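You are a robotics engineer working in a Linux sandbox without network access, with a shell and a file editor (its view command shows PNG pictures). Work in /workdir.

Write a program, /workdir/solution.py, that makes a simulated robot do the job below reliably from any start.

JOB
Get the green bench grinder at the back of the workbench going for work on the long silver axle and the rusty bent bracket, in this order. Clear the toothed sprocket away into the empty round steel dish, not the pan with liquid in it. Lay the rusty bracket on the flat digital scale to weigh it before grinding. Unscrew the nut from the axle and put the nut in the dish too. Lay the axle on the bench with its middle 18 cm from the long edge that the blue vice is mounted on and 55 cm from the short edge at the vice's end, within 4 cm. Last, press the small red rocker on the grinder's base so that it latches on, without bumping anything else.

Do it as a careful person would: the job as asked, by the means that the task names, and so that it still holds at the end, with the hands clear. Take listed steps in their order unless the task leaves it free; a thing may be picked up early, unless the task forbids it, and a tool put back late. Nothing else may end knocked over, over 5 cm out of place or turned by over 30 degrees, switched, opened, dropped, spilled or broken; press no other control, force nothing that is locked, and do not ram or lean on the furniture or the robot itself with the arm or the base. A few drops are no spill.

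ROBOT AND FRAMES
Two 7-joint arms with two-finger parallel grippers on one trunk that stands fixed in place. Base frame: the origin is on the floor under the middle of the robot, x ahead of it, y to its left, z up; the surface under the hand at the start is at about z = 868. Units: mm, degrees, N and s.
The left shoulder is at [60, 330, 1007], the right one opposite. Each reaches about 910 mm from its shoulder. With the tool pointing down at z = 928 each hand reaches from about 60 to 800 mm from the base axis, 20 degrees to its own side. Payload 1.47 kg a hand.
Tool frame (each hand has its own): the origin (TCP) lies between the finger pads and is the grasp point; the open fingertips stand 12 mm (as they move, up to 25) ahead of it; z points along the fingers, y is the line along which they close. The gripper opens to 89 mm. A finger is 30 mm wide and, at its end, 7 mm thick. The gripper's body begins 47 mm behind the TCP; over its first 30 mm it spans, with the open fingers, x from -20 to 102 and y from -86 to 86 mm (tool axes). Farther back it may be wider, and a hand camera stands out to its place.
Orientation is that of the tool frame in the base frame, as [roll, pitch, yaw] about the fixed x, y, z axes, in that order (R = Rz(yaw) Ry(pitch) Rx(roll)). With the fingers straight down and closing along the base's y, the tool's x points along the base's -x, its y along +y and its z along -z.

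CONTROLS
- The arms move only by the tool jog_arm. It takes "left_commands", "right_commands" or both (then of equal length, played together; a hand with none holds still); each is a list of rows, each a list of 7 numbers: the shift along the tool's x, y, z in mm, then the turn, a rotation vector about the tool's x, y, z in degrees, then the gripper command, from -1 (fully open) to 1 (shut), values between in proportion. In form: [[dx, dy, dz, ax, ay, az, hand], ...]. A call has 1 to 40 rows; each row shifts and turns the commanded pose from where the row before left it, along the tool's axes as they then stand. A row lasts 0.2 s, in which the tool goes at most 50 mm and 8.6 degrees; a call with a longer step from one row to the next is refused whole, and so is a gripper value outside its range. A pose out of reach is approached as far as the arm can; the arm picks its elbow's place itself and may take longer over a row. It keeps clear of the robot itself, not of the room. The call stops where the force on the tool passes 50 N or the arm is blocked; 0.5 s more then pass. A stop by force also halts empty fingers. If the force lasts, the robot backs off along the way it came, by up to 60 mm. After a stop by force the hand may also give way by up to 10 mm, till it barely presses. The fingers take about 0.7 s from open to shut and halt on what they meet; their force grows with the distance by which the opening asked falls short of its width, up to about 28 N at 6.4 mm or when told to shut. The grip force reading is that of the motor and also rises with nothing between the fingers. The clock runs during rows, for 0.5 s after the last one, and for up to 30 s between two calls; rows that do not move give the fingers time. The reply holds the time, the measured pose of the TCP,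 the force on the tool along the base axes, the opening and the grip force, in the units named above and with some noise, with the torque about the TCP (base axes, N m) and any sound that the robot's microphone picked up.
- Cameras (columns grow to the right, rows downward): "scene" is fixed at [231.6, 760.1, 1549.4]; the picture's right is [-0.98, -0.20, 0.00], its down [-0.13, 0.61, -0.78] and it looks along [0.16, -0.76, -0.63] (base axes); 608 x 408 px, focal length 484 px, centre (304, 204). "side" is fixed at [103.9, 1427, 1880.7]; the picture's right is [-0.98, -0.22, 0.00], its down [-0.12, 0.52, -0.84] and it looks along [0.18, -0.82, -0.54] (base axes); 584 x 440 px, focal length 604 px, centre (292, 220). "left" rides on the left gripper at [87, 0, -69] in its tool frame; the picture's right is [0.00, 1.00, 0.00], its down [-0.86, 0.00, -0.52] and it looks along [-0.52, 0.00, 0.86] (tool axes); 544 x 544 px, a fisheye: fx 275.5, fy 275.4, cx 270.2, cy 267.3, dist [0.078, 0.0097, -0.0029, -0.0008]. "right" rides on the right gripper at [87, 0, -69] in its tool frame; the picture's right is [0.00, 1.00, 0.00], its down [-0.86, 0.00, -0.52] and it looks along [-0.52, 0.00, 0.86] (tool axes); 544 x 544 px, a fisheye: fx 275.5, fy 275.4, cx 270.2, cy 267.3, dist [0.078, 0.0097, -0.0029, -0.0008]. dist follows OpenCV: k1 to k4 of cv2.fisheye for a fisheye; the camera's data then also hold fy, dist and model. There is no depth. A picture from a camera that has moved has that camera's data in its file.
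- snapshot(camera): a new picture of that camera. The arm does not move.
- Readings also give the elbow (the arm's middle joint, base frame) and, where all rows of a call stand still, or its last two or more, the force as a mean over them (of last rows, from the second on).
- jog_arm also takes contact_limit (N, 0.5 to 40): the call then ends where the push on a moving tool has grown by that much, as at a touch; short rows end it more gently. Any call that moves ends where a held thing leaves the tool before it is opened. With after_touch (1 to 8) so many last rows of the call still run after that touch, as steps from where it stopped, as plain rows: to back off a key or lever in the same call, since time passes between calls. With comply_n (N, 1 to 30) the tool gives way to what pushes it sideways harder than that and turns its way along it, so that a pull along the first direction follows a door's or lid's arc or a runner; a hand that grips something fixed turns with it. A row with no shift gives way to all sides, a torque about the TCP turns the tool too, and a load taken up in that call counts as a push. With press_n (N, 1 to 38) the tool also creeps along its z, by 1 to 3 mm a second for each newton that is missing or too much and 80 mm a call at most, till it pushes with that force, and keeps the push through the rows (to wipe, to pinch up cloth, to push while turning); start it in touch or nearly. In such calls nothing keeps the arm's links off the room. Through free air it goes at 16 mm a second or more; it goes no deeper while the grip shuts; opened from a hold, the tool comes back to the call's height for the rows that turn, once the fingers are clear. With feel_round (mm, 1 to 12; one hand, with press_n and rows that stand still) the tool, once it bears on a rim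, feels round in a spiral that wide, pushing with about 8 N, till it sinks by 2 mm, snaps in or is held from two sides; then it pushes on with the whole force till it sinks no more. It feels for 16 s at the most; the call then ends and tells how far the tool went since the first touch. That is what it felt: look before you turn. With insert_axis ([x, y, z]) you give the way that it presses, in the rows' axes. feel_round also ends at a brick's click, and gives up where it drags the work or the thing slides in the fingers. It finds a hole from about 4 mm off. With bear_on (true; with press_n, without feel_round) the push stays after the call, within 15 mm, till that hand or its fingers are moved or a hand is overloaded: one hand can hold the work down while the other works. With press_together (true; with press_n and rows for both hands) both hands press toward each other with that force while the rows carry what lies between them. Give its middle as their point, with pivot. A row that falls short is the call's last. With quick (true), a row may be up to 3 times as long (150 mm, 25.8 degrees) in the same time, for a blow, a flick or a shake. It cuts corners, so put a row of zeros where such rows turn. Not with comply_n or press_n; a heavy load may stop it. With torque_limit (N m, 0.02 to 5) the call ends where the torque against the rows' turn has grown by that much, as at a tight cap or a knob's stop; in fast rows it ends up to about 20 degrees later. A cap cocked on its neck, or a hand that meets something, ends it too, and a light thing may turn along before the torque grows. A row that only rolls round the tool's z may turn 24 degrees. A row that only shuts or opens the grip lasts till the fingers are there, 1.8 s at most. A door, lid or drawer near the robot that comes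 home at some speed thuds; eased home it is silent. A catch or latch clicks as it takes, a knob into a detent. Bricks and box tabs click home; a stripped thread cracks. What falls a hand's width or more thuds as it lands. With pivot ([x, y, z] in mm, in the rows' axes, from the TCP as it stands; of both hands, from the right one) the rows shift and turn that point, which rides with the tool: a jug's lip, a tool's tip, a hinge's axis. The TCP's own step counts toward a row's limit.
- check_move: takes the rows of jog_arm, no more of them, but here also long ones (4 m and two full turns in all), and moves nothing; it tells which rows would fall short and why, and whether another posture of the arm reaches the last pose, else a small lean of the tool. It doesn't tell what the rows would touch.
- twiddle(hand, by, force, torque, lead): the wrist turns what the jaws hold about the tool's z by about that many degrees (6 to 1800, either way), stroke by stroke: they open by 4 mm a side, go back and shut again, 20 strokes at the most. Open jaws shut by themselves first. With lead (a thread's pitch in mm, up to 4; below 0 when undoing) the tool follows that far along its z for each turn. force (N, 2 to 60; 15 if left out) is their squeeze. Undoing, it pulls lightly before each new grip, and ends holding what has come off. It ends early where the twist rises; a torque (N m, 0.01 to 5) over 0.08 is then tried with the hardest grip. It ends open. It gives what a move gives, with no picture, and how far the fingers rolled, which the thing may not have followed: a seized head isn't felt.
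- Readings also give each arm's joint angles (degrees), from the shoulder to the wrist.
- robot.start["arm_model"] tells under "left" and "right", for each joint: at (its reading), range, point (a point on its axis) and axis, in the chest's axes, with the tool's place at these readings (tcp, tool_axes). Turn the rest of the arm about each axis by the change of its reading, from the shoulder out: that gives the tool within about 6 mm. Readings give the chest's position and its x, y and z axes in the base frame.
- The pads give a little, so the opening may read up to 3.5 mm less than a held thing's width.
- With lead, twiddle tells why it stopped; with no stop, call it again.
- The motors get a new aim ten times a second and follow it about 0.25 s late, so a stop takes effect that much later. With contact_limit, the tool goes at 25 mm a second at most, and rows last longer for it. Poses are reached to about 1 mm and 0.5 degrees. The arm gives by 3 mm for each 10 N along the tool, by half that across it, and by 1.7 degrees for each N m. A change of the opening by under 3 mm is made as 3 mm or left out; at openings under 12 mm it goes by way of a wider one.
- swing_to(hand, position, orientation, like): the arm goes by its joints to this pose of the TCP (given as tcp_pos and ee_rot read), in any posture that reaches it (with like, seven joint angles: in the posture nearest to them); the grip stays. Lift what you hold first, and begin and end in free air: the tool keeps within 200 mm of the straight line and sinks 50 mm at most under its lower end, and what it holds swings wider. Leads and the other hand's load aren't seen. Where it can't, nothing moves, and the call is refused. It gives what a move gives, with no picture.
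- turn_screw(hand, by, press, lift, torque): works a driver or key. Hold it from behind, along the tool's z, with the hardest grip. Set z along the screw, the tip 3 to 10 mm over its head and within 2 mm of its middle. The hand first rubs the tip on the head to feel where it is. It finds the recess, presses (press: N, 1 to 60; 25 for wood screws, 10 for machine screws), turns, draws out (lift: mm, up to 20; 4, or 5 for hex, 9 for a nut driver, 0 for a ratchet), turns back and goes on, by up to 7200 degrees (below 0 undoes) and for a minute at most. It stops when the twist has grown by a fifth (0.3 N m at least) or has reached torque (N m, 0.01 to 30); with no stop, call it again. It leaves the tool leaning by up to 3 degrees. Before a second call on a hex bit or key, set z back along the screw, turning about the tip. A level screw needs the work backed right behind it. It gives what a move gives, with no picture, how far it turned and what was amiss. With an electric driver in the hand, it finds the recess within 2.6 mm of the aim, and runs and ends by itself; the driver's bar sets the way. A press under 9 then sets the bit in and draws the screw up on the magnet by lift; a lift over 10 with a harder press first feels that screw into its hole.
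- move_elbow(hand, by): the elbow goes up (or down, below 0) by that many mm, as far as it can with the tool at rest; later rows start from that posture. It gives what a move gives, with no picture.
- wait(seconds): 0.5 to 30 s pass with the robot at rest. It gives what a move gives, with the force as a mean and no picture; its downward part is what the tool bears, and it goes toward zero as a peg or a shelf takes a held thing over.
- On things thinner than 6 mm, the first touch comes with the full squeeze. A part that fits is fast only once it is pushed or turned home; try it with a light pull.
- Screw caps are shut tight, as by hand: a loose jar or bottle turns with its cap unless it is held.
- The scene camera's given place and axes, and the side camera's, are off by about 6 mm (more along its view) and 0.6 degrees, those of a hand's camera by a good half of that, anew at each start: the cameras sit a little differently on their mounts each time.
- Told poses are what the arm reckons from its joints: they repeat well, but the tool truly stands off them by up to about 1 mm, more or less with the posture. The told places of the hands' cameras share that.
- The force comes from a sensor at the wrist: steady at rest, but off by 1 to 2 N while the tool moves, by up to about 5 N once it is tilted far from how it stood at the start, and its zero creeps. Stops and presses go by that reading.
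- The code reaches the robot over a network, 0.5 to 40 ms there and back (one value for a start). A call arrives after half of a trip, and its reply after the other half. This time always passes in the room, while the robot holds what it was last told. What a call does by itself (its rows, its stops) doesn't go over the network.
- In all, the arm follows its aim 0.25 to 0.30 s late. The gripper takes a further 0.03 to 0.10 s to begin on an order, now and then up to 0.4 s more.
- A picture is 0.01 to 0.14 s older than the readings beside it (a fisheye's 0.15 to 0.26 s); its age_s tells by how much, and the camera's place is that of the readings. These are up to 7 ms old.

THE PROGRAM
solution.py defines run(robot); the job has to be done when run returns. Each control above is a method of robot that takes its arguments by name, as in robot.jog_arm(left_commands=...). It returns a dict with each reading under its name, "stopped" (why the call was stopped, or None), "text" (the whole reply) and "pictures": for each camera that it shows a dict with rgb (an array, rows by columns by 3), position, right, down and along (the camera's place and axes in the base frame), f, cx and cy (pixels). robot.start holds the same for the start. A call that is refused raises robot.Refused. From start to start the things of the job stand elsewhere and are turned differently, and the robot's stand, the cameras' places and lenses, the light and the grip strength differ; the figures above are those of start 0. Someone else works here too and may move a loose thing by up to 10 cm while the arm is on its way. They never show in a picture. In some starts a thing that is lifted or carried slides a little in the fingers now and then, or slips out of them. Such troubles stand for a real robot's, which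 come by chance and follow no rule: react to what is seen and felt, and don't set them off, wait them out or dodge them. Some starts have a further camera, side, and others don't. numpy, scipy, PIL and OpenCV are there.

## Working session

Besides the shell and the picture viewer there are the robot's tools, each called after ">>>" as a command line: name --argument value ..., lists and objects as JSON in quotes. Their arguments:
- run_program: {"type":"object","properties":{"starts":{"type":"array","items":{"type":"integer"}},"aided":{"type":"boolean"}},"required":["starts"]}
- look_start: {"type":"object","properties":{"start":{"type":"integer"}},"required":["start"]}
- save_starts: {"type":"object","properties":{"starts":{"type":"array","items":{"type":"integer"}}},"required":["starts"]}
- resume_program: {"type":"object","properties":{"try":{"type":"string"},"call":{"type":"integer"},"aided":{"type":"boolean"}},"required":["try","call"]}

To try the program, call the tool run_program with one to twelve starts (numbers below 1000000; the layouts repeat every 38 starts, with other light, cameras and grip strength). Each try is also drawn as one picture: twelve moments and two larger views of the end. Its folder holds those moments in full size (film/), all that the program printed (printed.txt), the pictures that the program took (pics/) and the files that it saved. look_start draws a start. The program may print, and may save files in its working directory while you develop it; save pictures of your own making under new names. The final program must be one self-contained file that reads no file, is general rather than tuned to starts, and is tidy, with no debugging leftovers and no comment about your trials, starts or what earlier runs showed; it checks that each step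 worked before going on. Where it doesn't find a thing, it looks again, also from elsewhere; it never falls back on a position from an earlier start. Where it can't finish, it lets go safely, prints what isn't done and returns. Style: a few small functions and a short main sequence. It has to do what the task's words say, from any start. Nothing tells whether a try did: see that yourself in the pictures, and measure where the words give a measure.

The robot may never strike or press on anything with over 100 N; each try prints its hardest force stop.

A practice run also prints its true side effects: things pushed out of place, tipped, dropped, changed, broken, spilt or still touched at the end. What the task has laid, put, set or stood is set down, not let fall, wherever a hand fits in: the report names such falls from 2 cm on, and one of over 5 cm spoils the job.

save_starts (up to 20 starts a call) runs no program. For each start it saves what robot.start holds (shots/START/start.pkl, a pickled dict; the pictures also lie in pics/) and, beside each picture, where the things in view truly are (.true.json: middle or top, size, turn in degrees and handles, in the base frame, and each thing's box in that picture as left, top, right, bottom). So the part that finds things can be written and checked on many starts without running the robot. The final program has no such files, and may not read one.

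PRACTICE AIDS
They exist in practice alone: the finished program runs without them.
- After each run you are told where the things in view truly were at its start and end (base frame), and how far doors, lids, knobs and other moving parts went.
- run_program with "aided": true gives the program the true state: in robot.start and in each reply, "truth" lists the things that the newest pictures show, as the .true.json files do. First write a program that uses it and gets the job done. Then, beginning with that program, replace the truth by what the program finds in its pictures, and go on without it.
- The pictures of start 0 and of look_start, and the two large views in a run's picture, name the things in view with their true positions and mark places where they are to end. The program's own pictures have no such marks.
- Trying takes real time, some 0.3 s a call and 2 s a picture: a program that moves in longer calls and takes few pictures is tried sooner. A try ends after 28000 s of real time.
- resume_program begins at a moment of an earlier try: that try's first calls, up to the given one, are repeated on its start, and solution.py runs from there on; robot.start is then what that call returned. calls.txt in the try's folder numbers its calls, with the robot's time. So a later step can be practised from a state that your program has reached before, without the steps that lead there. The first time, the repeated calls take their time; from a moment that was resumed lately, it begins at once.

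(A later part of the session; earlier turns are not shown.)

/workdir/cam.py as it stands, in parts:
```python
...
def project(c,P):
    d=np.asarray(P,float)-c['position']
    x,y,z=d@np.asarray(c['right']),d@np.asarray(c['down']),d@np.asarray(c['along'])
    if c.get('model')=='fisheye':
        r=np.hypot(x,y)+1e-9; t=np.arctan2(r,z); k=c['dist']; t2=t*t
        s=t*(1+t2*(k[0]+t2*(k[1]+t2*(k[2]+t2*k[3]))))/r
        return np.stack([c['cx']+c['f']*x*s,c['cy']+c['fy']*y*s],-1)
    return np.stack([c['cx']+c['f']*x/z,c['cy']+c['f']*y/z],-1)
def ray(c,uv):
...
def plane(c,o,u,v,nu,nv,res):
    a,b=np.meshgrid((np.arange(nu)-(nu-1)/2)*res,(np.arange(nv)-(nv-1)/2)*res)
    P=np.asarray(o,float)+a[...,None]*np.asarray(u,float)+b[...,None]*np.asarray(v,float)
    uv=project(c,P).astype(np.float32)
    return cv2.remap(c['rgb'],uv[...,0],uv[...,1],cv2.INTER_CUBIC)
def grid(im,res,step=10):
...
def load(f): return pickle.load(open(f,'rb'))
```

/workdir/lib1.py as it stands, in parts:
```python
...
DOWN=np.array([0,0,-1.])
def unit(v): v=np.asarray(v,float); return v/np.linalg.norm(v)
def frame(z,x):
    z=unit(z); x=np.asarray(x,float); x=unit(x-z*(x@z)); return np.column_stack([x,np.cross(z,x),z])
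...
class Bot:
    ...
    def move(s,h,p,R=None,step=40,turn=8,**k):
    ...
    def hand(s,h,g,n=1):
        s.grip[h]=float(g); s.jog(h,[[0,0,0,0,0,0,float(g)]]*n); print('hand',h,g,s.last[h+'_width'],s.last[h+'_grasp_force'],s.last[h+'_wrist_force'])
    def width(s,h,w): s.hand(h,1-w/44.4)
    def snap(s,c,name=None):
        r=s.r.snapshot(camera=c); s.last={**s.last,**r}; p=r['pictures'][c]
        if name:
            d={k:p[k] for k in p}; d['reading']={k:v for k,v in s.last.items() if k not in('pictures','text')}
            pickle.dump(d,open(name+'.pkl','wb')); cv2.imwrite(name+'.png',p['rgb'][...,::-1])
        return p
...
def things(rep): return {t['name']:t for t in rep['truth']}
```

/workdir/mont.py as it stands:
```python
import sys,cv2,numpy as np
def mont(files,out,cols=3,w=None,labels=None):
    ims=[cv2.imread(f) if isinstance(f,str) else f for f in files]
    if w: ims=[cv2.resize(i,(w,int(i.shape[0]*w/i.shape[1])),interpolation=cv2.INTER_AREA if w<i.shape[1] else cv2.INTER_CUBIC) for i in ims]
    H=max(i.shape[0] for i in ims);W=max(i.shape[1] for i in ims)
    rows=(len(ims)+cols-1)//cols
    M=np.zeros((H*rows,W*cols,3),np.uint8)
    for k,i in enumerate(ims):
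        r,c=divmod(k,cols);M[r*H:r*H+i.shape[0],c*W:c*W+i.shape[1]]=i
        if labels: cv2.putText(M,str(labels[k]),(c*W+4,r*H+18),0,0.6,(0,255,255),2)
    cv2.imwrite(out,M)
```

```bash
cd /workdir; R=runs/004_start0; grep -vE "elbow|chest|joint angles|_moment|mean force|joints allow" $R/printed.txt | cut -c1-200 | head -90; python3 -c "
from mont import *
R='$R/'
S=['r0','r1','r3','t1','t4','sc1']
mont([R+s+'.png' for s in S],'v/a.png',3,labels=S)
"
```

```text
move left [ 320.  159. 1050.] err [ 0.1  0.2 -0.9] rot 0.2 F [-0.2, 0.0, -0.1] w 88.8 J [-12.9, -41.5, 33.0, 132.3, 21.0, 84.7, 100.8] roll -123 
hand left 0.09909909909909909 40.5 0.1 [0.0, 0.3, 0.0]
move left [280. 159. 920.] err [ 0.   0.7 -1.3] rot 0.3 F [0.0, 0.1, 0.1] w 40.5 J [-6.0, -47.2, 40.2, 155.4, 30.5, 67.5, 100.9] roll -128 
move left [280.  159.  894.4] err [-0.3  0.8 -1.2] rot 0.3 F [0.0, -0.1, 0.1] w 40.5 J [-5.9, -44.8, 42.8, 158.1, 32.5, 62.3, 100.7] roll -128 
hand left 1 11.5 27.3 [0.1, 0.1, 0.4]
move left [280. 159. 950.] err [ 0.1  1.  -0.3] rot 0.2 F [0.0, 0.2, -2.0] w 11.5 J [-6.3, -48.6, 37.0, 151.4, 28.0, 73.0, 101.2] roll -128 
[-0.2, 0.2, -2.0] [-0.03, -0.03, 0.0]
move left [ 420.  140. 1090.] err [ 0.1  0.  -1.3] rot 0.3 F [0.1, 0.2, -2.2] w 11.5 J [-21.5, -19.0, 41.1, 110.8, 12.2, 84.0, 106.5] roll -118 
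  truth {'name': 'front wheel axle', 'centre': [420.0, 140.0, 1073.0], 'size': [22.0, 19.0, 198.0], 'yaw': 0.0, 'tilt': 90, 'foot_top_z': [1063.0, 1083.0]}
  truth {'name': 'axle nut', 'centre': [420.0, 47.0, 1073.0], 'size': [22.0, 19.0, 10.0], 'yaw': 0.0, 'tilt': 90, 'foot_top_z': [1063.0, 1082.0]}
move right [ 420. -120. 1120.] err [ 0.5 -0.2 -0.1] rot 0.1 F [-0.9, 0.1, -0.3] w 88.8 J [53.3, -25.4, -52.5, 140.9, 75.5, 76.0, -33.5] roll 12 
move right [ 420.  -23. 1073.] err [ 0.6  0.3 -0.8] rot 0.2 F [-0.9, -0.1, -0.4] w 88.8 J [62.8, -12.5, -48.9, 141.4, 93.3, 73.2, -44.8] roll 25 
hand right -0.013513513513513598 45.2 0.1 [-0.7, 0.1, -0.3]
move right [ 420.   33. 1073.] err [-0.1  0.3 -0.5] rot 0.2 F [-1.0, 0.1, -0.3] w 45.2 J [66.5, -7.4, -44.2, 138.2, 102.1, 70.4, -46.0] roll 31 
hand right 1 18.8 27.5 [-1.0, 0.6, 0.8]
time: 27.5
left_tcp_pos: [420.2, 140.5, 1088.8]
left_ee_rot: [-180.0, -0.1, 89.9]
left_wrist_force: [0.1, -0.2, -2.7]
left_width: 11.5
left_grasp_force: 27.8
right_tcp_pos: [419.7, 33.4, 1072.8]
right_ee_rot: [-90.1, 0.0, 0.2]
right_wrist_force: [-1.0, 0.6, 0.8]
right_width: 18.8
right_grasp_force: 27.5
  truth {'name': 'front wheel axle', 'centre': [420.0, 140.0, 1073.0], 'size': [22.0, 19.0, 198.0], 'yaw': 0.0, 'tilt': 90, 'foot_top_z': [1063.0, 1083.0]}
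  truth {'name': 'axle nut', 'centre': [420.0, 48.0, 1073.0], 'size': [22.0, 19.0, 10.0], 'yaw': 0.0, 'tilt': 90, 'foot_top_z': [1063.0, 1082.0]}
time: 89.0
left_tcp_pos: [419.8, 135.1, 1089.3]
left_ee_rot: [179.9, 0.2, 89.9]
left_wrist_force: [-0.2, 0.0, -1.7]
left_width: 11.5
left_grasp_force: 27.3
right_tcp_pos: [419.6, 27.8, 1073.3]
right_ee_rot: [-90.2, -0.5, -0.5]
right_wrist_force: [-1.1, 0.1, -0.4]
right_width: 28.8
right_grasp_force: 0.1
fingers rolled: -720.0
strokes: 6
  truth {'name': 'front wheel axle', 'centre': [420.0, 134.0, 1074.0], 'size': [22.0, 19.0, 198.0], 'yaw': 0.0, 'tilt': 90, 'foot_top_z': [1064.0, 1083.0]}
  truth {'name': 'axle nut', 'centre': [420.0, 39.0, 1073.0], 'size': [22.0, 19.0, 10.0], 'yaw': 0.0, 'tilt': 90, 'foot_top_z': [1064.0, 1083.0]}
time: 152.0
left_tcp_pos: [418.4, 130.4, 1089.5]
left_ee_rot: [179.9, 0.5, 89.6]
left_wrist_force: [0.2, 0.0, -1.6]
left_width: 11.5
left_grasp_force: 28.2
right_tcp_pos: [418.2, 22.7, 1074.4]
right_ee_rot: [-89.8, -0.9, -0.6]
right_wrist_force: [-1.3, 0.2, -0.4]
right_width: 28.8
right_grasp_force: 0.0
fingers rolled: -720.0
strokes: 6
  truth {'name': 'front wheel axle', 'centre': [419.0, 130.0, 1074.0], 'size': [22.0, 19.0, 198.0], 'yaw': 0.0, 'tilt': 90, 'foot_top_z': [1064.0, 1084.0]}
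  truth {'name': 'axle nut', 'centre': [418.0, 31.0, 1074.0], 'size': [22.0, 19.0, 10.0], 'yaw': 0.0, 'tilt': 90, 'foot_top_z': [1064.0, 1084.0]}
time: 214.0
left_tcp_pos: [418.0, 125.6, 1089.4]
left_ee_rot: [179.9, 0.5, 89.6]
left_wrist_force: [0.0, 0.0, -1.8]
left_width: 11.5
left_grasp_force: 28.3
right_tcp_pos: [418.0, 18.3, 1074.1]
right_ee_rot: [-89.1, -1.3, -0.5]
right_wrist_force: [-1.3, 0.1, -0.3]
right_width: 28.8
right_grasp_force: 0.0
fingers rolled: -720.0
strokes: 6
  truth {'name': 'front wheel axle', 'centre': [418.0, 125.0, 1074.0], 'size': [22.0, 19.0, 198.0], 'yaw': 0.0, 'tilt': 90, 'foot_top_z': [1063.0, 1084.0]}
  truth {'name': 'axle nut', 'centre': [417.0, 24.0, 1074.0], 'size': [22.0, 19.0, 10.0], 'yaw': 0.0, 'tilt': 90, 'foot_top_z': [1064.0, 1084.0]}
time: 271.9
left_tcp_pos: [417.3, 123.1, 1089.6]
left_ee_rot: [179.9, 0.3, 89.4]
left_wrist_force: [-0.1, 0.1, -1.6]
left_width: 11.5
left_grasp_force: 28.3
right_tcp_pos: [415.7, 8.1, 1073.3]
right_ee_rot: [-89.1, -1.5, -0.7]
right_wrist_force: [-1.4, 0.3, -0.3]
right_width: 18.8
right_grasp_force: 27.7
fingers rolled: -720.0
strokes: 6
stopped: it has come off its thread and is still held
  truth {'name': 'front wheel axle', 'centre': [418.0, 122.0, 1074.0], 'size': [22.0, 19.0, 198.0], 'yaw': 0.0, 'tilt': 90, 'foot_top_z': [1064.0, 1084.0]}
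  truth {'name': 'axle nut', 'centre': [416.0, 13.0, 1074.0], 'size': [22.0, 19.0, 10.0], 'yaw': -1.0, 'tilt': 90, 'foot_top_z': [1064.0, 1083.0]}[ WARN:0@0.027] global loadsave.cpp:275 findDecoder imread_('runs/004_start0/t4.png'): can't open/read file: check file path/integrity
Traceback (most recent call last):
  File "<string>", line 5, in <module>
    mont([R+s+'.png' for s in S],'v/a.png',3,labels=S)
    ~~~~^^^^^^^^^^^^^^^^^^^^^^^^^^^^^^^^^^^^^^^^^^^^^^
  File "/workdir/mont.py", line 5, in mont
    H=max(i.shape[0] for i in ims);W=max(i.shape[1] for i in ims)
  File "/workdir/mont.py", line 5, in <genexpr>
    H=max(i.shape[0] for i in ims);W=max(i.shape[1] for i in ims)
          ^^^^^^^
AttributeError: 'NoneType' object has no attribute 'shape'
```

View /workdir/v/a.png

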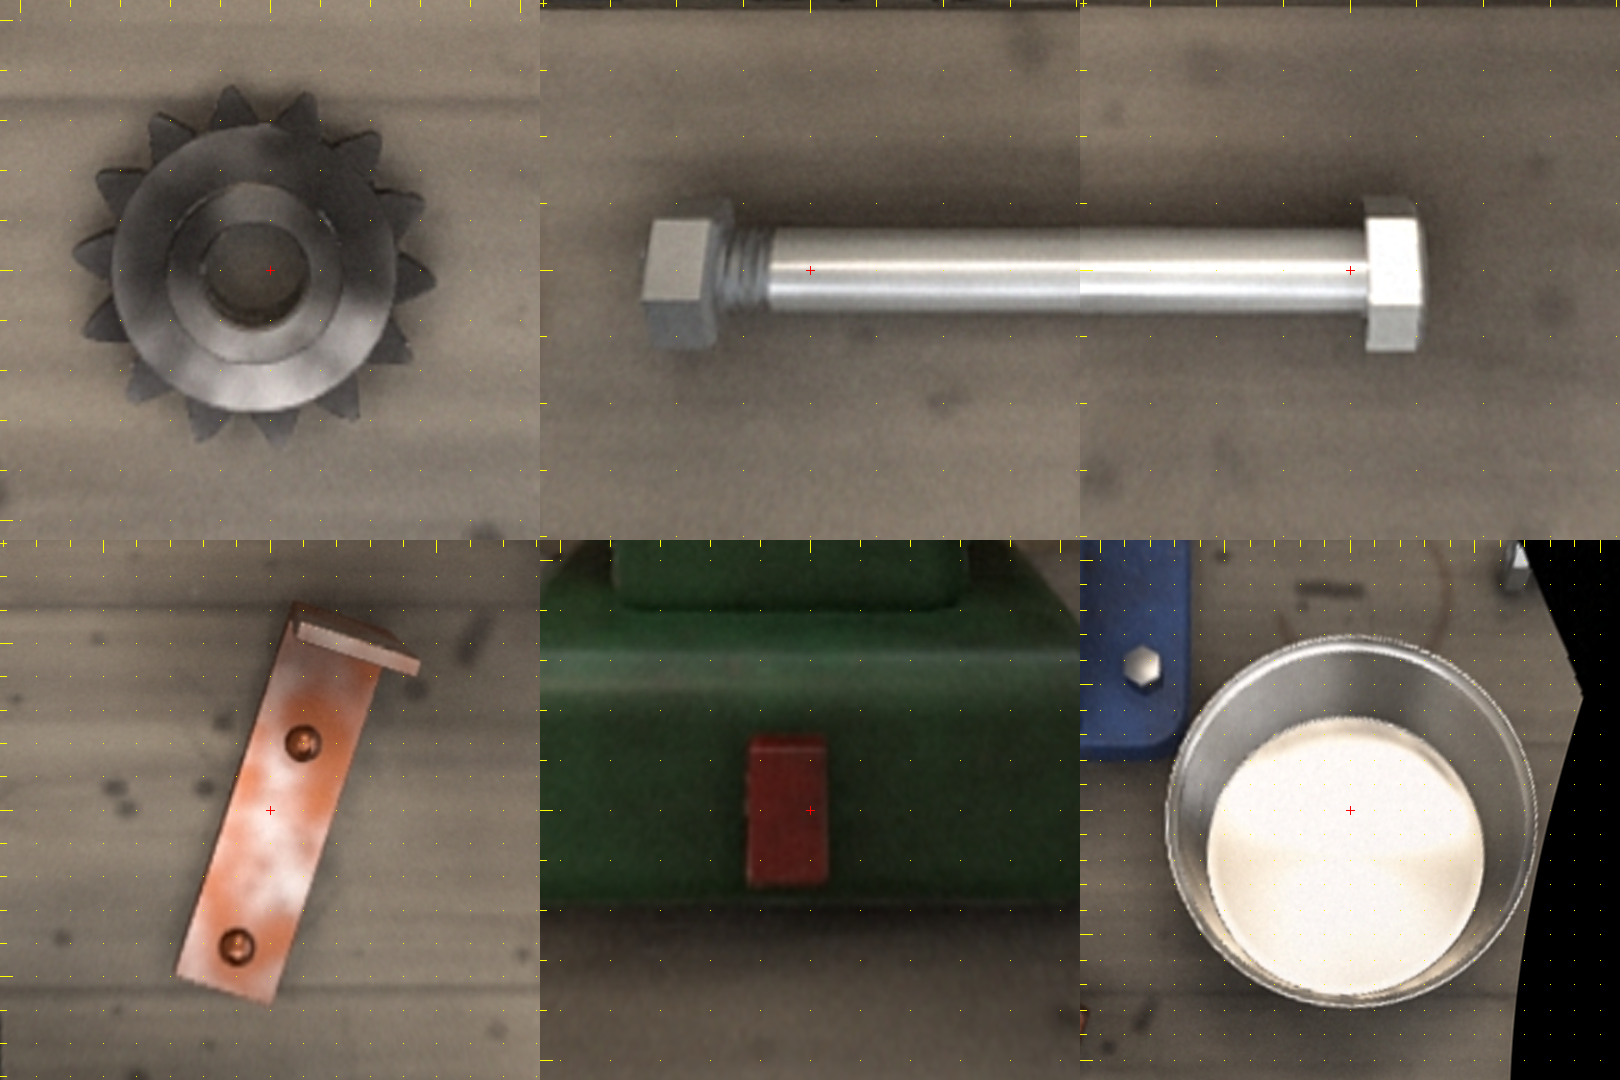

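```bash
cd /workdir; R=runs/004_start0; python3 -c "
from mont import *
R='$R/'
S=['r0','r1','r3','t1','t3','sc1']
mont([R+s+'.png' for s in S],'v/c.png',3,labels=S)
"; cat $R/calls.txt | tail -22
```

```text
10 22.0 s jog_arm
11 22.1 s snapshot
12 23.2 s jog_arm
13 23.2 s snapshot
14 24.4 s jog_arm
15 26.1 s jog_arm
16 26.1 s snapshot
17 27.5 s jog_arm
18 27.5 s snapshot
19 27.5 s snapshot
20 89.0 s twiddle
21 89.0 s snapshot
22 89.0 s snapshot
23 152.0 s twiddle
24 152.0 s snapshot
25 152.1 s snapshot
26 214.0 s twiddle
27 214.1 s snapshot
28 214.1 s snapshot
29 271.9 s twiddle
30 271.9 s snapshot
31 271.9 s snapshot
```

View /workdir/v/c.png

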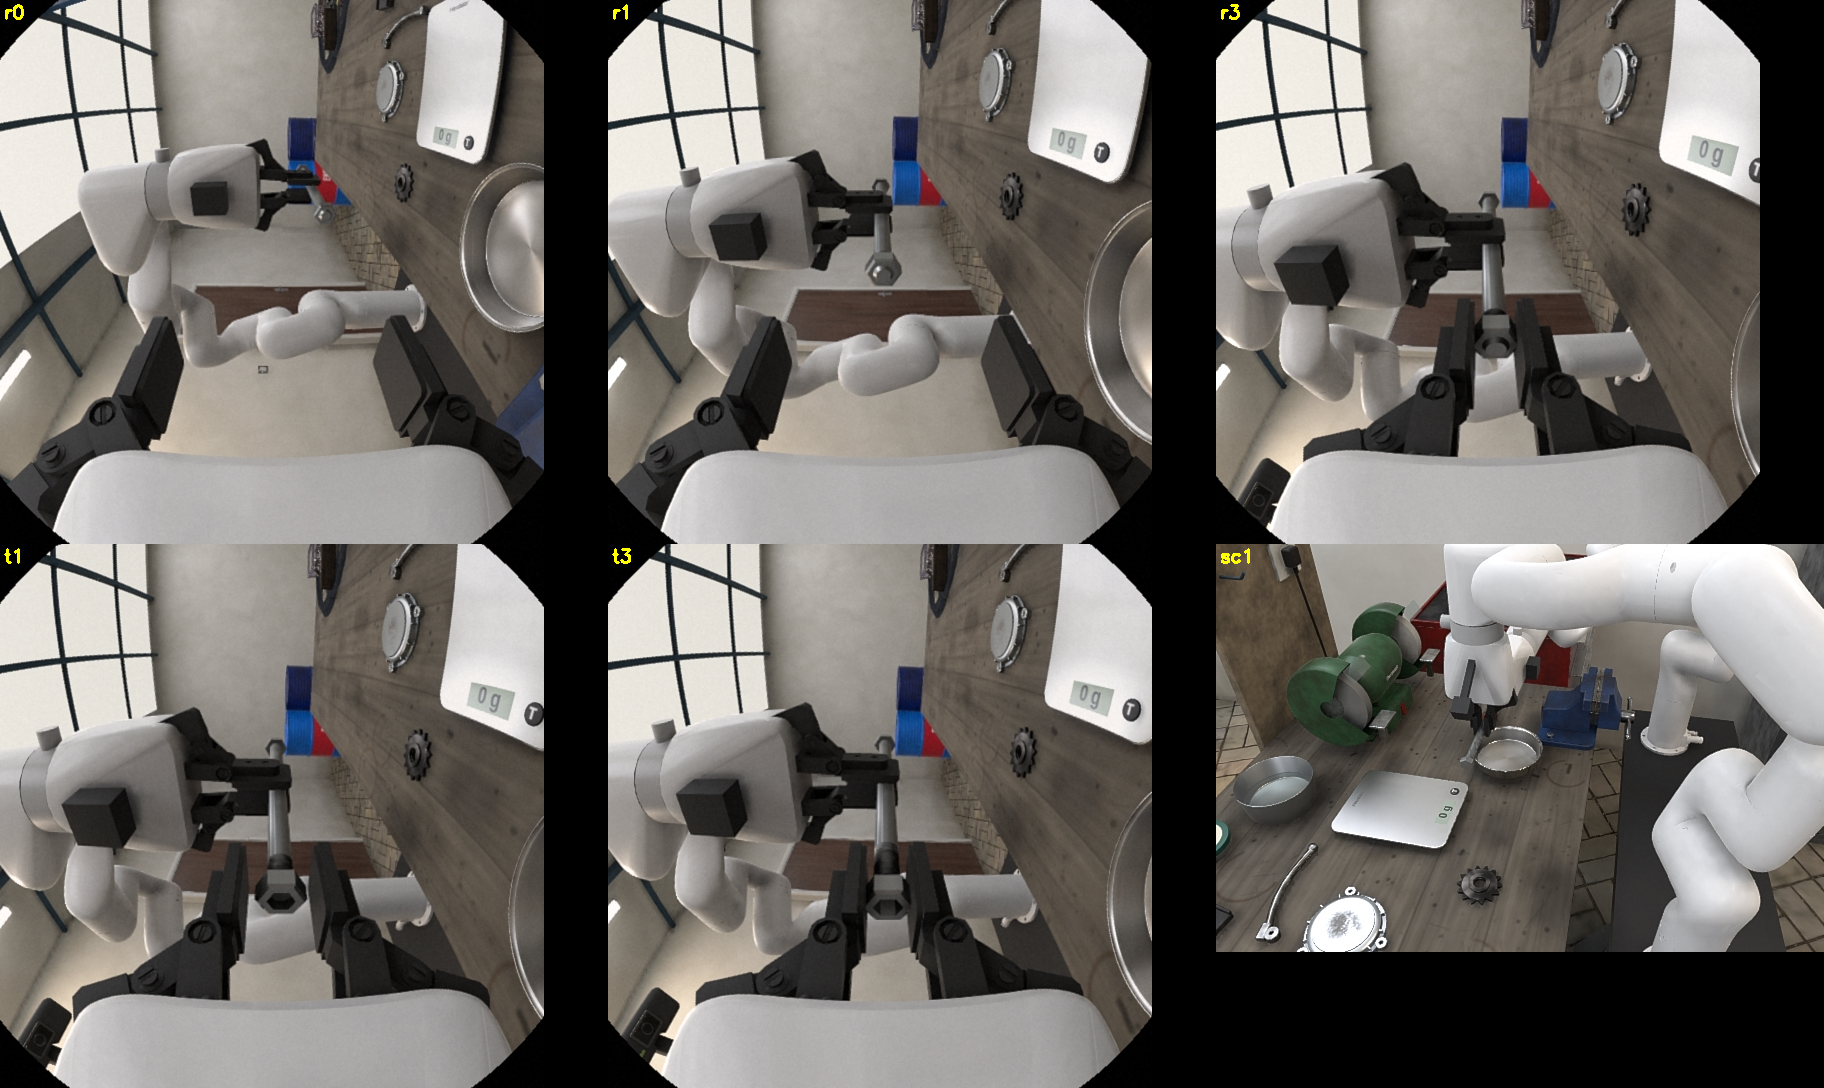

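```bash
cd /workdir; cat > exp3.py <<'E'
def look(b,h,cam,target,xdir,name):
    a=unit(np.array(target,float)-cam); x0=np.asarray(xdir,float); u=unit(x0-a*(x0@a))
    z=0.856*a-0.517*(-u); x=-0.517*a-0.856*(-u)
    R=frame(z,x); b.move(h,np.array(cam)-R@[87,0,-69],R); b.snap(h,name)
def run(robot):
    b=Bot(robot); T=things(robot.start)
    b.move('left',[450,200,1050],frame(DOWN,[1,0,0]))
    look(b,'right',[450,-80,1170],[450,200,1170],[0,0,1],'gx_open')
    b.hand('left',1); b.snap('right','gx_shut')
    b.move('left',[450,200,1050],frame(DOWN,[0,1,0])); b.snap('right','gy_shut')
    b.width('left',44); b.snap('right','gy_44'); b.width('left',89); b.snap('right','gy_open')
    b.move('left',[400,350,1200],frame(DOWN,[1,0,0]))
    b.move('right',[400,-150,1200],frame(DOWN,[1,0,0]))
    b.move('right',[600,-120,1200],frame(DOWN,[1,0,0])); b.snap('right','top1')
    b.move('right',[640,-180,1200],frame([0.2,0,-1],[1,0,0])); b.snap('right','top2')
    b.move('right',[420,-180,1200],frame(DOWN,[1,0,0])); b.snap('right','top3')
    b.move('right',[300,-150,1150],frame(DOWN,[1,0,0])); b.snap('right','top4')
    look(b,'right',[480,-120,1050],[750,-120,950],[0,0,1],'front1')
    b.move('right',[350,-300,1250],frame(DOWN,[1,0,0]))
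    look(b,'left',[660,250,1050],[690,-120,950],[0,0,1],'side1')
    look(b,'left',[620,130,1040],[690,-120,930],[0,0,1],'side2')
    look(b,'left',[400,170,1060],[330,-170,930],[0,0,1],'vice1')
E
cat lib1.py exp3.py > solution.py
```

```text
(no output)
```

>>> run_program --starts '[0]' --aided true

```text
start 0: the program crashed; ended at 15 s after 10 calls; force stops 0; side effects: none; picture: runs/005_start0/film.png
truly, at the start (base frame, mm): greasy drive sprocket middle [393.0, 301.0, 873.0], turned 163.0 degrees; steel parts dish middle [419.0, -12.0, 889.0], turned 173.0 degrees; rusty exhaust hanger middle [539.0, -166.0, 885.0], turned 162.0 degrees; kitchen scale pan top [598.0, 170.0, 886.0], turned -90.0 degrees; front wheel axle middle [280.0, 159.0, 878.0], turned 0.0 degrees; workbench top [600.0, 547.0, 868.0], turned -90.0 degrees; bench grinder switch middle [694.0, -120.0, 896.0], turned to -7.0 degrees (shut -7.0, open 7.0); vice jaw middle [250.0, -170.0, 938.0], slid to 0.0 (shut 0.0, open 80.0); vice screw bar middle [175.0, -170.0, 914.0], turned to 0.0 degrees (shut 0.0, open 200.0); axle nut middle [280.0, 67.0, 878.0], turned 0.0 degrees; kitchen scale tare button middle [494.0, 115.0, 887.0], slid to -0.0 (shut 0.0, open 2.0); kitchen scale middle [580.0, 170.0, 877.0], turned -90.0 degrees; bench grinder wheels middle [770.0, -120.0, 993.0], turned to 0.0 degrees (shut 0.0, open 180.0)
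truly, at the end (base frame, mm): greasy drive sprocket middle [393.0, 301.0, 873.0], turned 163.0 degrees; steel parts dish middle [419.0, -12.0, 889.0], turned 173.0 degrees; rusty exhaust hanger middle [539.0, -166.0, 885.0], turned 162.0 degrees; kitchen scale pan top [598.0, 170.0, 886.0], turned -90.0 degrees; front wheel axle middle [280.0, 159.0, 878.0], turned 0.0 degrees; workbench top [600.0, 547.0, 868.0], turned -90.0 degrees; bench grinder switch middle [694.0, -120.0, 896.0], turned to -7.0 degrees (shut -7.0, open 7.0); kitchen scale tare button middle [494.0, 115.0, 887.0], slid to -0.0 (shut 0.0, open 2.0); kitchen scale middle [580.0, 170.0, 877.0], turned -90.0 degrees; axle nut middle [280.0, 67.0, 878.0], turned 0.0 degrees; round engine cover middle [572.0, 414.0, 877.0], turned -70.0 degrees; vice jaw middle [250.0, -170.0, 938.0], slid to 0.0 (shut 0.0, open 80.0); alloy brake lever middle [692.0, 373.0, 874.0], turned -82.0 degrees; bench grinder wheels middle [770.0, -120.0, 993.0], turned to 0.0 degrees (shut 0.0, open 180.0); vice screw bar middle [175.0, -170.0, 914.0], turned to 0.0 degrees (shut 0.0, open 200.0); steel wash pan middle [820.0, 195.0, 898.0], turned -90.0 degrees
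truly, parts that move: bench grinder switch turns from -7 (shut) to 7 (open) degrees: -7 at the start, -7 to -7 on the way, -7 at the end; vice jaw slides from 0 (shut) to 80 (open) mm: 0 at the start, 0 to 0 on the way, 0 at the end; vice screw bar turns from 0 (shut) to 200 (open) degrees: 0 at the start, 0 to 0 on the way, 0 at the end; kitchen scale tare button slides from 0 (shut) to 2 (open) mm: -0 at the start, -0 to -0 on the way, -0 at the end; bench grinder wheels turns from 0 (shut) to 180 (open) degrees: 0 at the start, 0 to 0 on the way, 0 at the end
move left [ 450.  200. 1050.] err [-0.2 -0.1 -0.1] rot 0.3 F [-0.2, 0.5, -0.1] w 88.8 J [13.2, -13.4, 4.8, 117.3, 0.9, 75.9, 17.7] roll -19 
move right [ 450.    24.  1131.2] err [0.7 0.3 0.4] rot 0.1 F [-1.3, -0.3, -0.8] w 88.8 J [123.5, -61.2, -90.5, 131.5, 91.8, 53.3, -157.5] roll -59 
hand left 1 0.0 23.3 [0.0, 0.0, 0.1]
move left [ 450.  200. 1050.] err [ 0.3  0.5 -0.5] rot 0.2 F [-0.1, 0.1, -0.1] w 0.0 J [3.5, -13.8, 13.1, 117.5, 3.3, 75.8, 105.4] roll -108 
hand left 0.009009009009009028 44.0 0.0 [-0.1, 0.0, -0.1]
Traceback (most recent call last):
  File "solution.py", line 74, in run
    b.width('left',44); b.snap('right','gy_44'); b.width('left',89); b.snap('right','gy_open')
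                                                 ~~~~~~~^^^^^^^^^^^
  File "solution.py", line 53, in width
    def width(s,h,w): s.hand(h,1-w/44.4)
                      ~~~~~~^^^^^^^^^^^^
  File "solution.py", line 52, in hand
    s.grip[h]=float(g); s.jog(h,[[0,0,0,0,0,0,float(g)]]*n); print('hand',h,g,s.last[h+'_width'],s.last[h+'_grasp_force'],s.last[h+'_wrist_force'])
                        ~~~~~^^^^^^^^^^^^^^^^^^^^^^^^^^^^^^
  File "solution.py", line 39, in jog
    s.last=s.r.jog_arm(**{h+'_commands':rows},**k)
           ~~~~~~~~~~~^^^^^^^^^^^^^^^^^^^^^^^^^^^^
Refused: -1.0045045045045047 is not a number from -1 to 1
```

```bash
cd /workdir; sed -i 's/def width(s,h,w): s.hand(h,1-w\/44.4)/def width(s,h,w): s.hand(h,max(-1,1-w\/44.4))/' lib1.py; cat lib1.py exp3.py > solution.py
```

```text
(no output)
```

>>> run_program --starts '[0]' --aided true

```text
start 0: the program ran to its end; ended at 45 s after 30 calls; force stops 0; side effects: none; picture: runs/006_start0/film.png
truly, at the start (base frame, mm): greasy drive sprocket middle [393.0, 301.0, 873.0], turned 163.0 degrees; steel parts dish middle [419.0, -12.0, 889.0], turned 173.0 degrees; rusty exhaust hanger middle [539.0, -166.0, 885.0], turned 162.0 degrees; kitchen scale pan top [598.0, 170.0, 886.0], turned -90.0 degrees; front wheel axle middle [280.0, 159.0, 878.0], turned 0.0 degrees; workbench top [600.0, 547.0, 868.0], turned -90.0 degrees; bench grinder switch middle [694.0, -120.0, 896.0], turned to -7.0 degrees (shut -7.0, open 7.0); vice jaw middle [250.0, -170.0, 938.0], slid to 0.0 (shut 0.0, open 80.0); vice screw bar middle [175.0, -170.0, 914.0], turned to 0.0 degrees (shut 0.0, open 200.0); axle nut middle [280.0, 67.0, 878.0], turned 0.0 degrees; kitchen scale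 tare button middle [494.0, 115.0, 887.0], slid to -0.0 (shut 0.0, open 2.0); kitchen scale middle [580.0, 170.0, 877.0], turned -90.0 degrees; bench grinder wheels middle [770.0, -120.0, 993.0], turned to 0.0 degrees (shut 0.0, open 180.0)
truly, at the end (base frame, mm): greasy drive sprocket middle [393.0, 301.0, 873.0], turned 163.0 degrees; steel parts dish middle [419.0, -12.0, 889.0], turned 173.0 degrees; rusty exhaust hanger middle [539.0, -166.0, 885.0], turned 162.0 degrees; kitchen scale pan top [598.0, 170.0, 886.0], turned -90.0 degrees; front wheel axle middle [280.0, 159.0, 878.0], turned 0.0 degrees; workbench top [600.0, 547.0, 868.0], turned -90.0 degrees; bench grinder switch middle [694.0, -120.0, 896.0], turned to -7.0 degrees (shut -7.0, open 7.0); kitchen scale tare button middle [494.0, 115.0, 887.0], slid to -0.0 (shut 0.0, open 2.0); axle nut middle [280.0, 67.0, 878.0], turned 0.0 degrees; kitchen scale middle [580.0, 170.0, 877.0], turned -90.0 degrees; vice jaw middle [250.0, -170.0, 938.0], slid to -0.0 (shut 0.0, open 80.0); vice screw bar middle [175.0, -170.0, 914.0], turned to 0.0 degrees (shut 0.0, open 200.0); round engine cover middle [571.0, 413.0, 877.0], turned -71.0 degrees; red sorting tray middle [470.0, -570.0, 978.0], turned -90.0 degrees; degreaser spray bottle trigger middle [670.0, -529.0, 1140.0], turned to -0.0 degrees (shut 0.0, open 20.0); bench grinder wheels middle [770.0, -120.0, 993.0], turned to 0.0 degrees (shut 0.0, open 180.0)
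truly, parts that move: bench grinder switch turns from -7 (shut) to 7 (open) degrees: -7 at the start, -7 to -7 on the way, -7 at the end; vice jaw slides from 0 (shut) to 80 (open) mm: 0 at the start, 0 to 0 on the way, -0 at the end; vice screw bar turns from 0 (shut) to 200 (open) degrees: 0 at the start, 0 to 0 on the way, 0 at the end; kitchen scale tare button slides from 0 (shut) to 2 (open) mm: -0 at the start, -0 to -0 on the way, -0 at the end; bench grinder wheels turns from 0 (shut) to 180 (open) degrees: 0 at the start, 0 to 0 on the way, 0 at the end; degreaser spray bottle trigger turns from 0 (shut) to 20 (open) degrees: -0 at the start, -0 to -0 on the way, -0 at the end
move left [ 450.  200. 1050.] err [ 0.2 -0.3  0.2] rot 0.3 F [-0.3, 0.2, -0.2] w 88.8 J [13.2, -13.3, 4.8, 117.2, 0.9, 76.0, 17.7] roll -19 
move right [ 450.    24.  1131.2] err [ 0.3 -0.   0.5] rot 0.1 F [-1.3, -0.2, -0.8] w 88.8 J [123.4, -61.2, -90.5, 131.5, 91.7, 53.3, -157.4] roll -59 
hand left 1 0.0 23.3 [0.1, 0.0, 0.0]
move left [ 450.  200. 1050.] err [-0.4  0.3 -0.2] rot 0.4 F [-0.1, 0.1, 0.0] w 0.0 J [3.5, -13.9, 13.2, 117.5, 3.2, 75.9, 105.8] roll -109 
hand left 0.009009009009009028 44.0 0.0 [-0.2, 0.0, -0.1]
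hand left -1 88.8 0.1 [0.0, 0.0, -0.2]
move left [ 400.  350. 1200.] err [-0.7  0.1  0. ] rot 0.4 F [0.0, 0.1, 0.2] w 88.8 J [10.3, -21.4, -9.8, 99.0, -3.4, 101.9, 0.4] roll 4 
move right [ 400. -150. 1200.] err [ 0.1 -0.1 -0.2] rot 0.3 F [0.1, 0.0, -0.1] w 88.8 J [46.1, -13.1, -14.8, 91.5, -3.3, 101.2, 31.4] roll 28 
move right [ 600. -120. 1200.] err [-26.2  -4.1  -0.2] rot 0.2 F [-0.5, 0.1, 0.3] w 88.8 J [26.2, 38.4, -17.5, 21.4, 12.4, 120.8, 18.7] roll 22 
move right [ 640. -180. 1200.] err [ 0.2 -0.3 -1.3] rot 0.2 F [-0.3, -0.1, -0.4] w 88.8 J [22.6, 26.9, -13.0, 45.2, 3.8, 97.6, 12.3] roll 15 
move right [ 420. -180. 1200.] err [ 1.1  0.4 -0.8] rot 0.2 F [0.0, -0.1, 0.1] w 88.8 J [31.2, -11.4, -7.2, 90.2, -1.3, 101.1, 24.0] roll 23 
move right [ 300. -150. 1150.] err [ 0.4  0.2 -0.4] rot 0.1 F [-0.1, 0.0, 0.2] w 88.8 J [35.8, -31.5, 0.6, 115.6, 0.4, 95.9, 36.5] roll 37 
move right [ 564.1 -120.   977.5] err [-68.6  -8.4  68. ] rot 27.3 F [-0.8, -0.1, -0.5] w 88.8 J [-38.8, -50.5, 73.8, 159.5, 14.5, -20.1, 40.2] roll 37 stopped in row 11 (right hand): the arm was blocked (hand on something outside); the commanded pose is now the measured one
move right [ 350. -300. 1250.] err [-1.1  0.1  0. ] rot 0.2 F [0.1, 0.3, -0.1] w 88.8 J [-6.5, -24.8, 7.4, 92.2, 3.6, 112.3, 1.6] roll 6 
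move left [667.3 159.9 985.5] err [ 1.4 -0.2  0.9] rot 0.4 F [0.1, -2.2, 1.2] w 88.8 J [2.6, 48.3, -14.8, 90.1, 107.2, 111.6, -134.4] roll 81 
move left [641.7  52.3 963.7] err [ 1.  -0.7 -0.3] rot 0.3 F [-1.0, -1.1, 0.9] w 88.8 J [15.1, 34.9, -11.2, 109.3, 116.0, 89.0, -144.6] roll 60 
move left [383.1  87.9 987.2] err [ 0.8 -0.6 -0.8] rot 0.5 F [0.0, -2.4, 1.2] w 88.8 J [12.8, 13.8, -15.7, 140.3, 84.2, 108.9, -153.8] roll 82
```

```bash
cd /workdir; python3 -c "
from cam import *; from mont import *
R='runs/006_start0/'
L=lambda n:load(R+n+'.pkl')
ims=[grid(plane(L(n),[450,200,1150],[1,0,0],[0,0,-1],600,700,.5),.5) for n in ['gx_shut','gy_shut','gy_open']]
mont(ims,'v/a.png',3)
S=['top1','top2','top3','side1','side2','vice1']
mont([R+s+'.png' for s in S],'v/b.png',3,labels=S)
"
```

```text
(no output)
```

View /workdir/v/a.png

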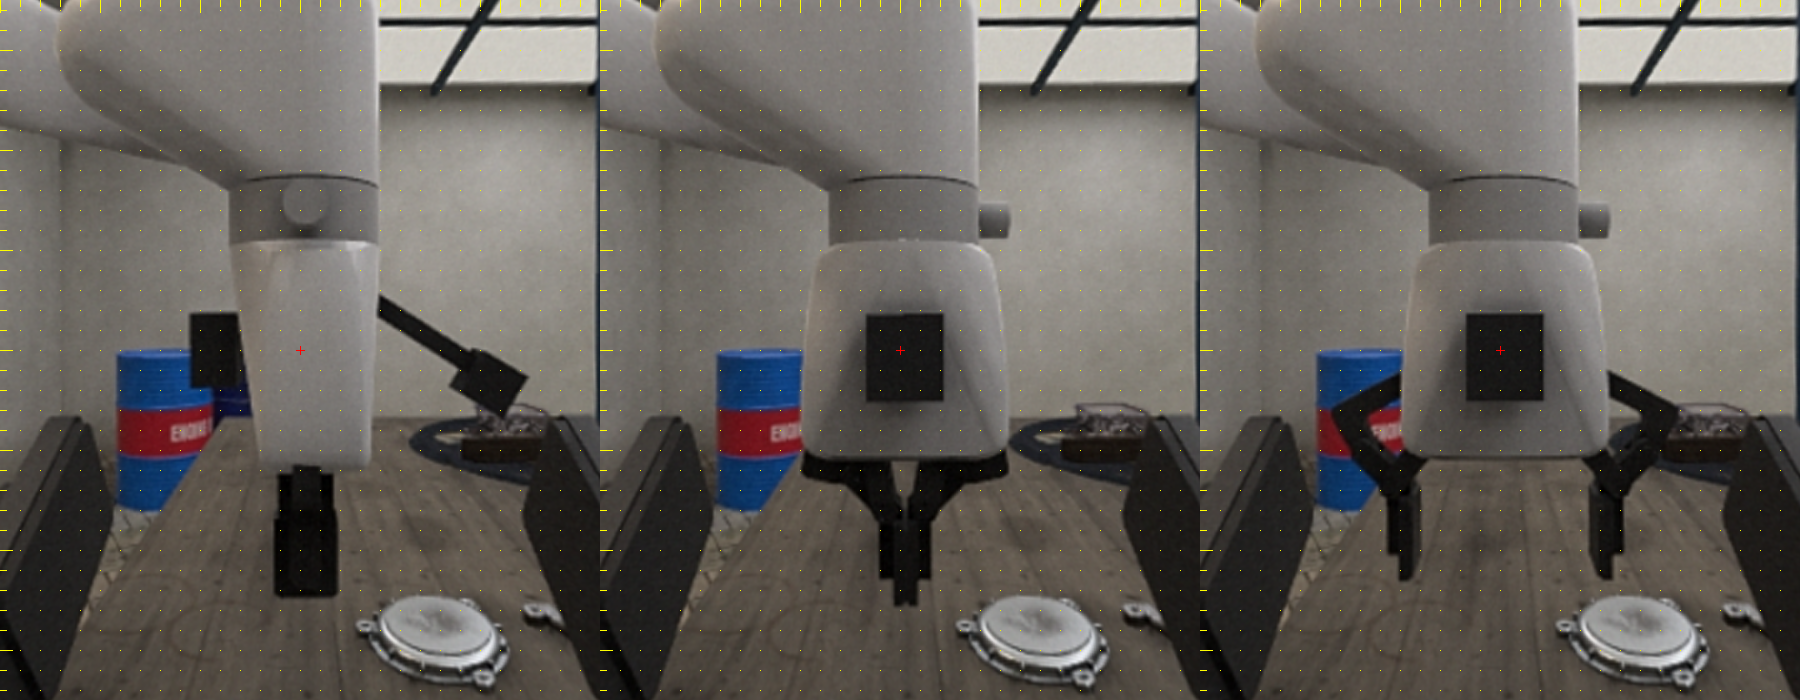

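View /workdir/v/b.png

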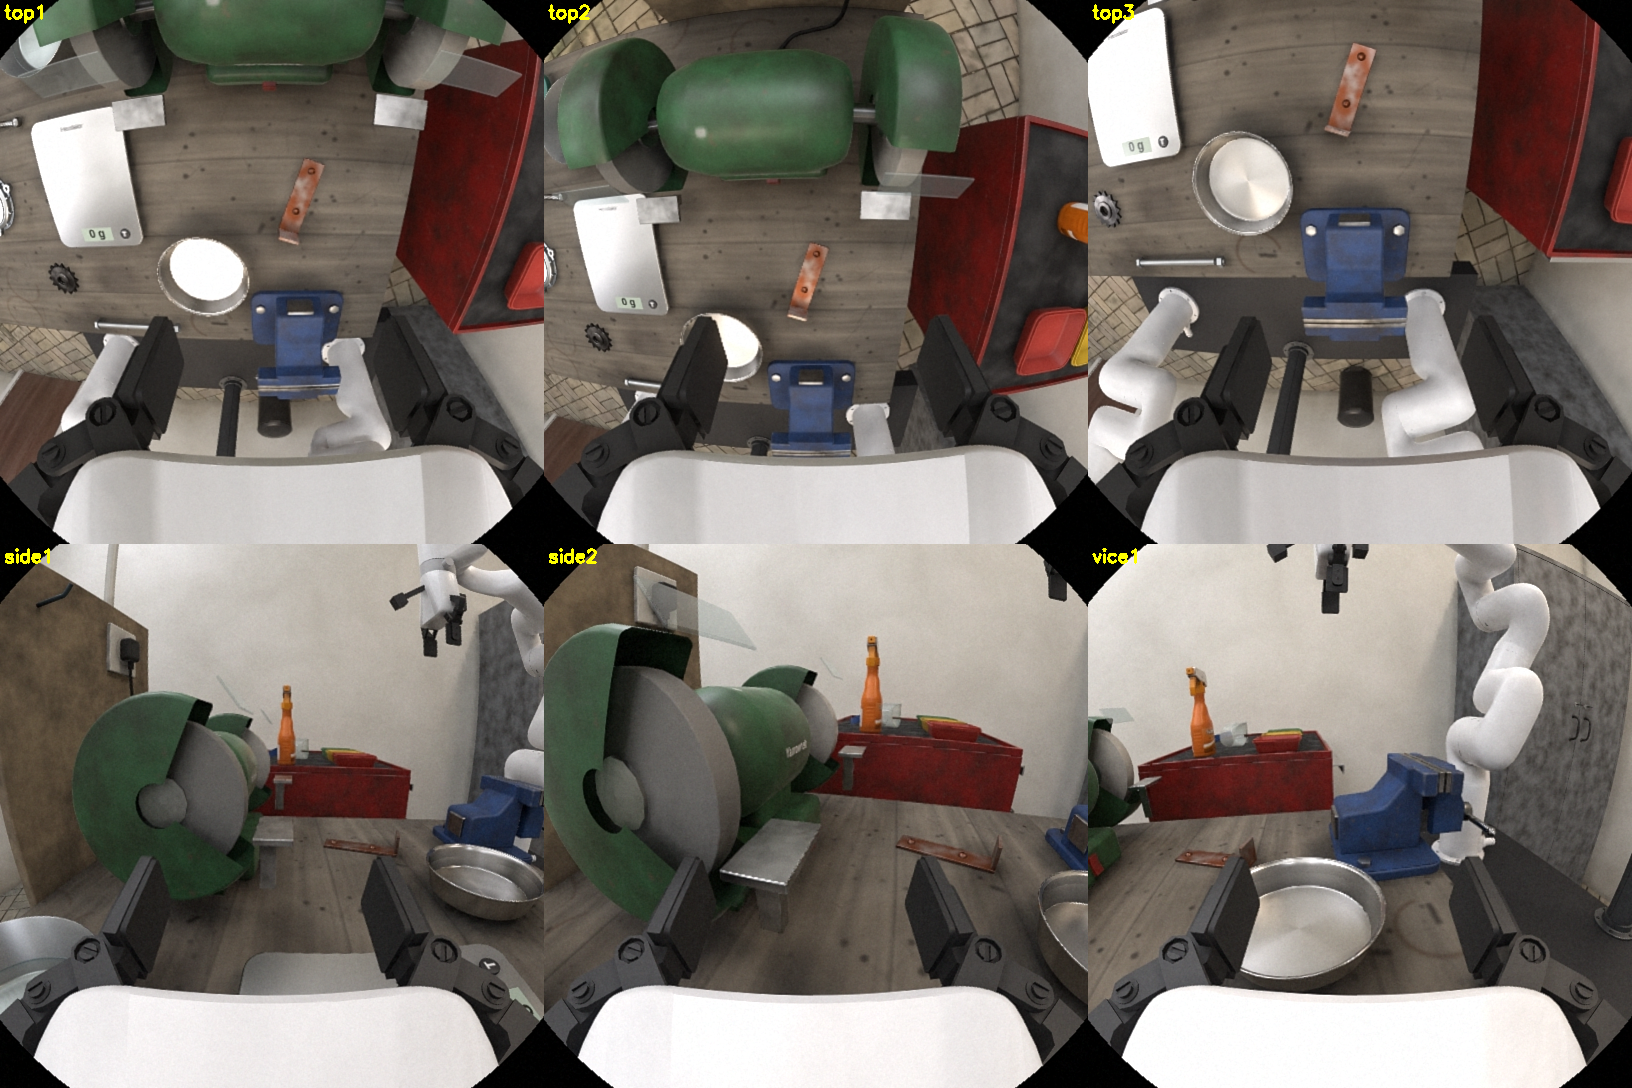

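```bash
cd /workdir; cat > tri.py <<'E'
from cam import *
def tri(obs):
    A=np.zeros((3,3));b=np.zeros(3)
    for c,uv in obs:
        r=ray(c,uv); r=r/np.linalg.norm(r); M=np.eye(3)-np.outer(r,r); A+=M; b+=M@c['position']
    P=np.linalg.solve(A,b); return P.round(0),[np.round(np.linalg.norm(project(c,P)-uv),1) for c,uv in obs]
def wire(im,c,lo,hi,col,s=1):
    import itertools
    for ax in range(3):
        o=[k for k in range(3) if k!=ax]
        for a,b in itertools.product((lo,hi),repeat=2):
            P=np.zeros((20,3)); P[:,ax]=np.linspace(lo[ax],hi[ax],20); P[:,o[0]]=a[o[0]]; P[:,o[1]]=b[o[1]]
            cv2.polylines(im,[np.round((project(c,P)+.5)*s-.5).astype(np.int32)],False,col,1)
def ring(im,c,cx,y,cz,r,col,s=1):
    t=np.linspace(0,2*np.pi,60); P=np.c_[cx+r*np.cos(t),0*t+y,cz+r*np.sin(t)]
    cv2.polylines(im,[np.round((project(c,P)+.5)*s-.5).astype(np.int32)],False,col,1)
E
python3 -c "
from tri import *
R='runs/006_start0/'
L=lambda n:load(R+n+'.pkl')
t1,t2,t3,s1,s2,v1=[L(n) for n in ['top1','top2','top3','side1','side2','vice1']]
print('rest L front outer',tri([(t1,(116,130)),(t2,(640-544,224)),(s2,(790-544,882-544))]))
print('rest L front inner',tri([(t1,(165,124)),(t2,(680-544,222)),(s2,(821-544,823-544))]))
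print('rest L back outer',tri([(t1,(112,101)),(t2,(637-544,197)),(s2,(720-544,872-544))]))
print('rest R front inner',tri([(t1,(375,124)),(t2,(861-544,218)),(s2,(862-544,754-544))]))
print('shield R front outer',tri([(t1,(497,97)),(t2,(966-544,198))]))
print('shield R back outer',tri([(t1,(521,74)),(t2,(974-544,179))]))
print('shield L front',tri([(s2,(758-544,650-544)),(s1,(247,724-544))]))
print('cabinet corner',tri([(t1,(456,331)),(t3,(1552-1088,256)),(s2,(1022-544,747-544))]))
print('bottle top',tri([(s1,(286,686-544)),(s2,(872-544,637-544)),(v1,(1192-1088,669-544))]))
print('vice top',tri([(t3,(1305-1088,297)),(t1,(259,369)),(v1,(1420-1088,773-544))]))
"
python3 -c "
from tri import *; from mont import *
R='runs/006_start0/'
L=lambda n:load(R+n+'.pkl')
cs=[L(n) for n in ['top1','top2','side1','side2']]+[load('runs/003_start0/sw1.pkl'),load('runs/003_start0/sw3.pkl')]
ims=[]
for c in cs:
    s=1.2; im=cv2.resize(c['rgb'][...,::-1],None,fx=s,fy=s)
    wire(im,c,(697,-195,868),(843,-45,925),(0,255,255),s)
    for y in(-205,-35): ring(im,c,770,y,993,62,(255,255,0),s)
    for y in(-290,-240,0,50): ring(im,c,770,y,993,92,(255,0,255),s)
    for y in(-265,25):
        wire(im,c,(650,y-30,935),(685,y+30,977),(0,0,255),s)
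        wire(im,c,(660,y-40,1060),(720,y+40,1110),(0,255,0),s)
    wire(im,c,(235,-240,868),(375,-100,882),(0,255,255),s)
    wire(im,c,(200,-235,868),(300,-105,985),(0,128,255),s)
    wire(im,c,(300,-205,868),(370,-135,945),(0,128,255),s)
    ims.append(im)
mont(ims,'v/a.png',3)
"
```

```text
rest L front outer (array([656.,  44., 969.]), [np.float64(0.7), np.float64(0.6), np.float64(0.4)])
rest L front inner (array([657., -15., 970.]), [np.float64(1.1), np.float64(0.9), np.float64(2.1)])
rest L back outer (array([690.,  44., 967.]), [np.float64(1.9), np.float64(1.4), np.float64(1.7)])
rest R front inner (array([ 657., -234.,  971.]), [np.float64(1.3), np.float64(0.9), np.float64(0.3)])
shield R front outer (array([ 695., -312., 1056.]), [np.float64(1.5), np.float64(1.4)])
shield R back outer (array([ 711., -297., 1094.]), [np.float64(0.9), np.float64(0.9)])
shield L front (array([ 709.,  -43., 1071.]), [np.float64(5.5), np.float64(3.4)])
cabinet corner (array([ 350., -446.,  975.]), [np.float64(2.5), np.float64(1.5), np.float64(1.2)])
bottle top (array([ 678., -559., 1197.]), [np.float64(3.4), np.float64(2.3), np.float64(2.1)])
vice top (array([ 286., -107.,  986.]), [np.float64(3.7), np.float64(4.7), np.float64(10.9)])
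```

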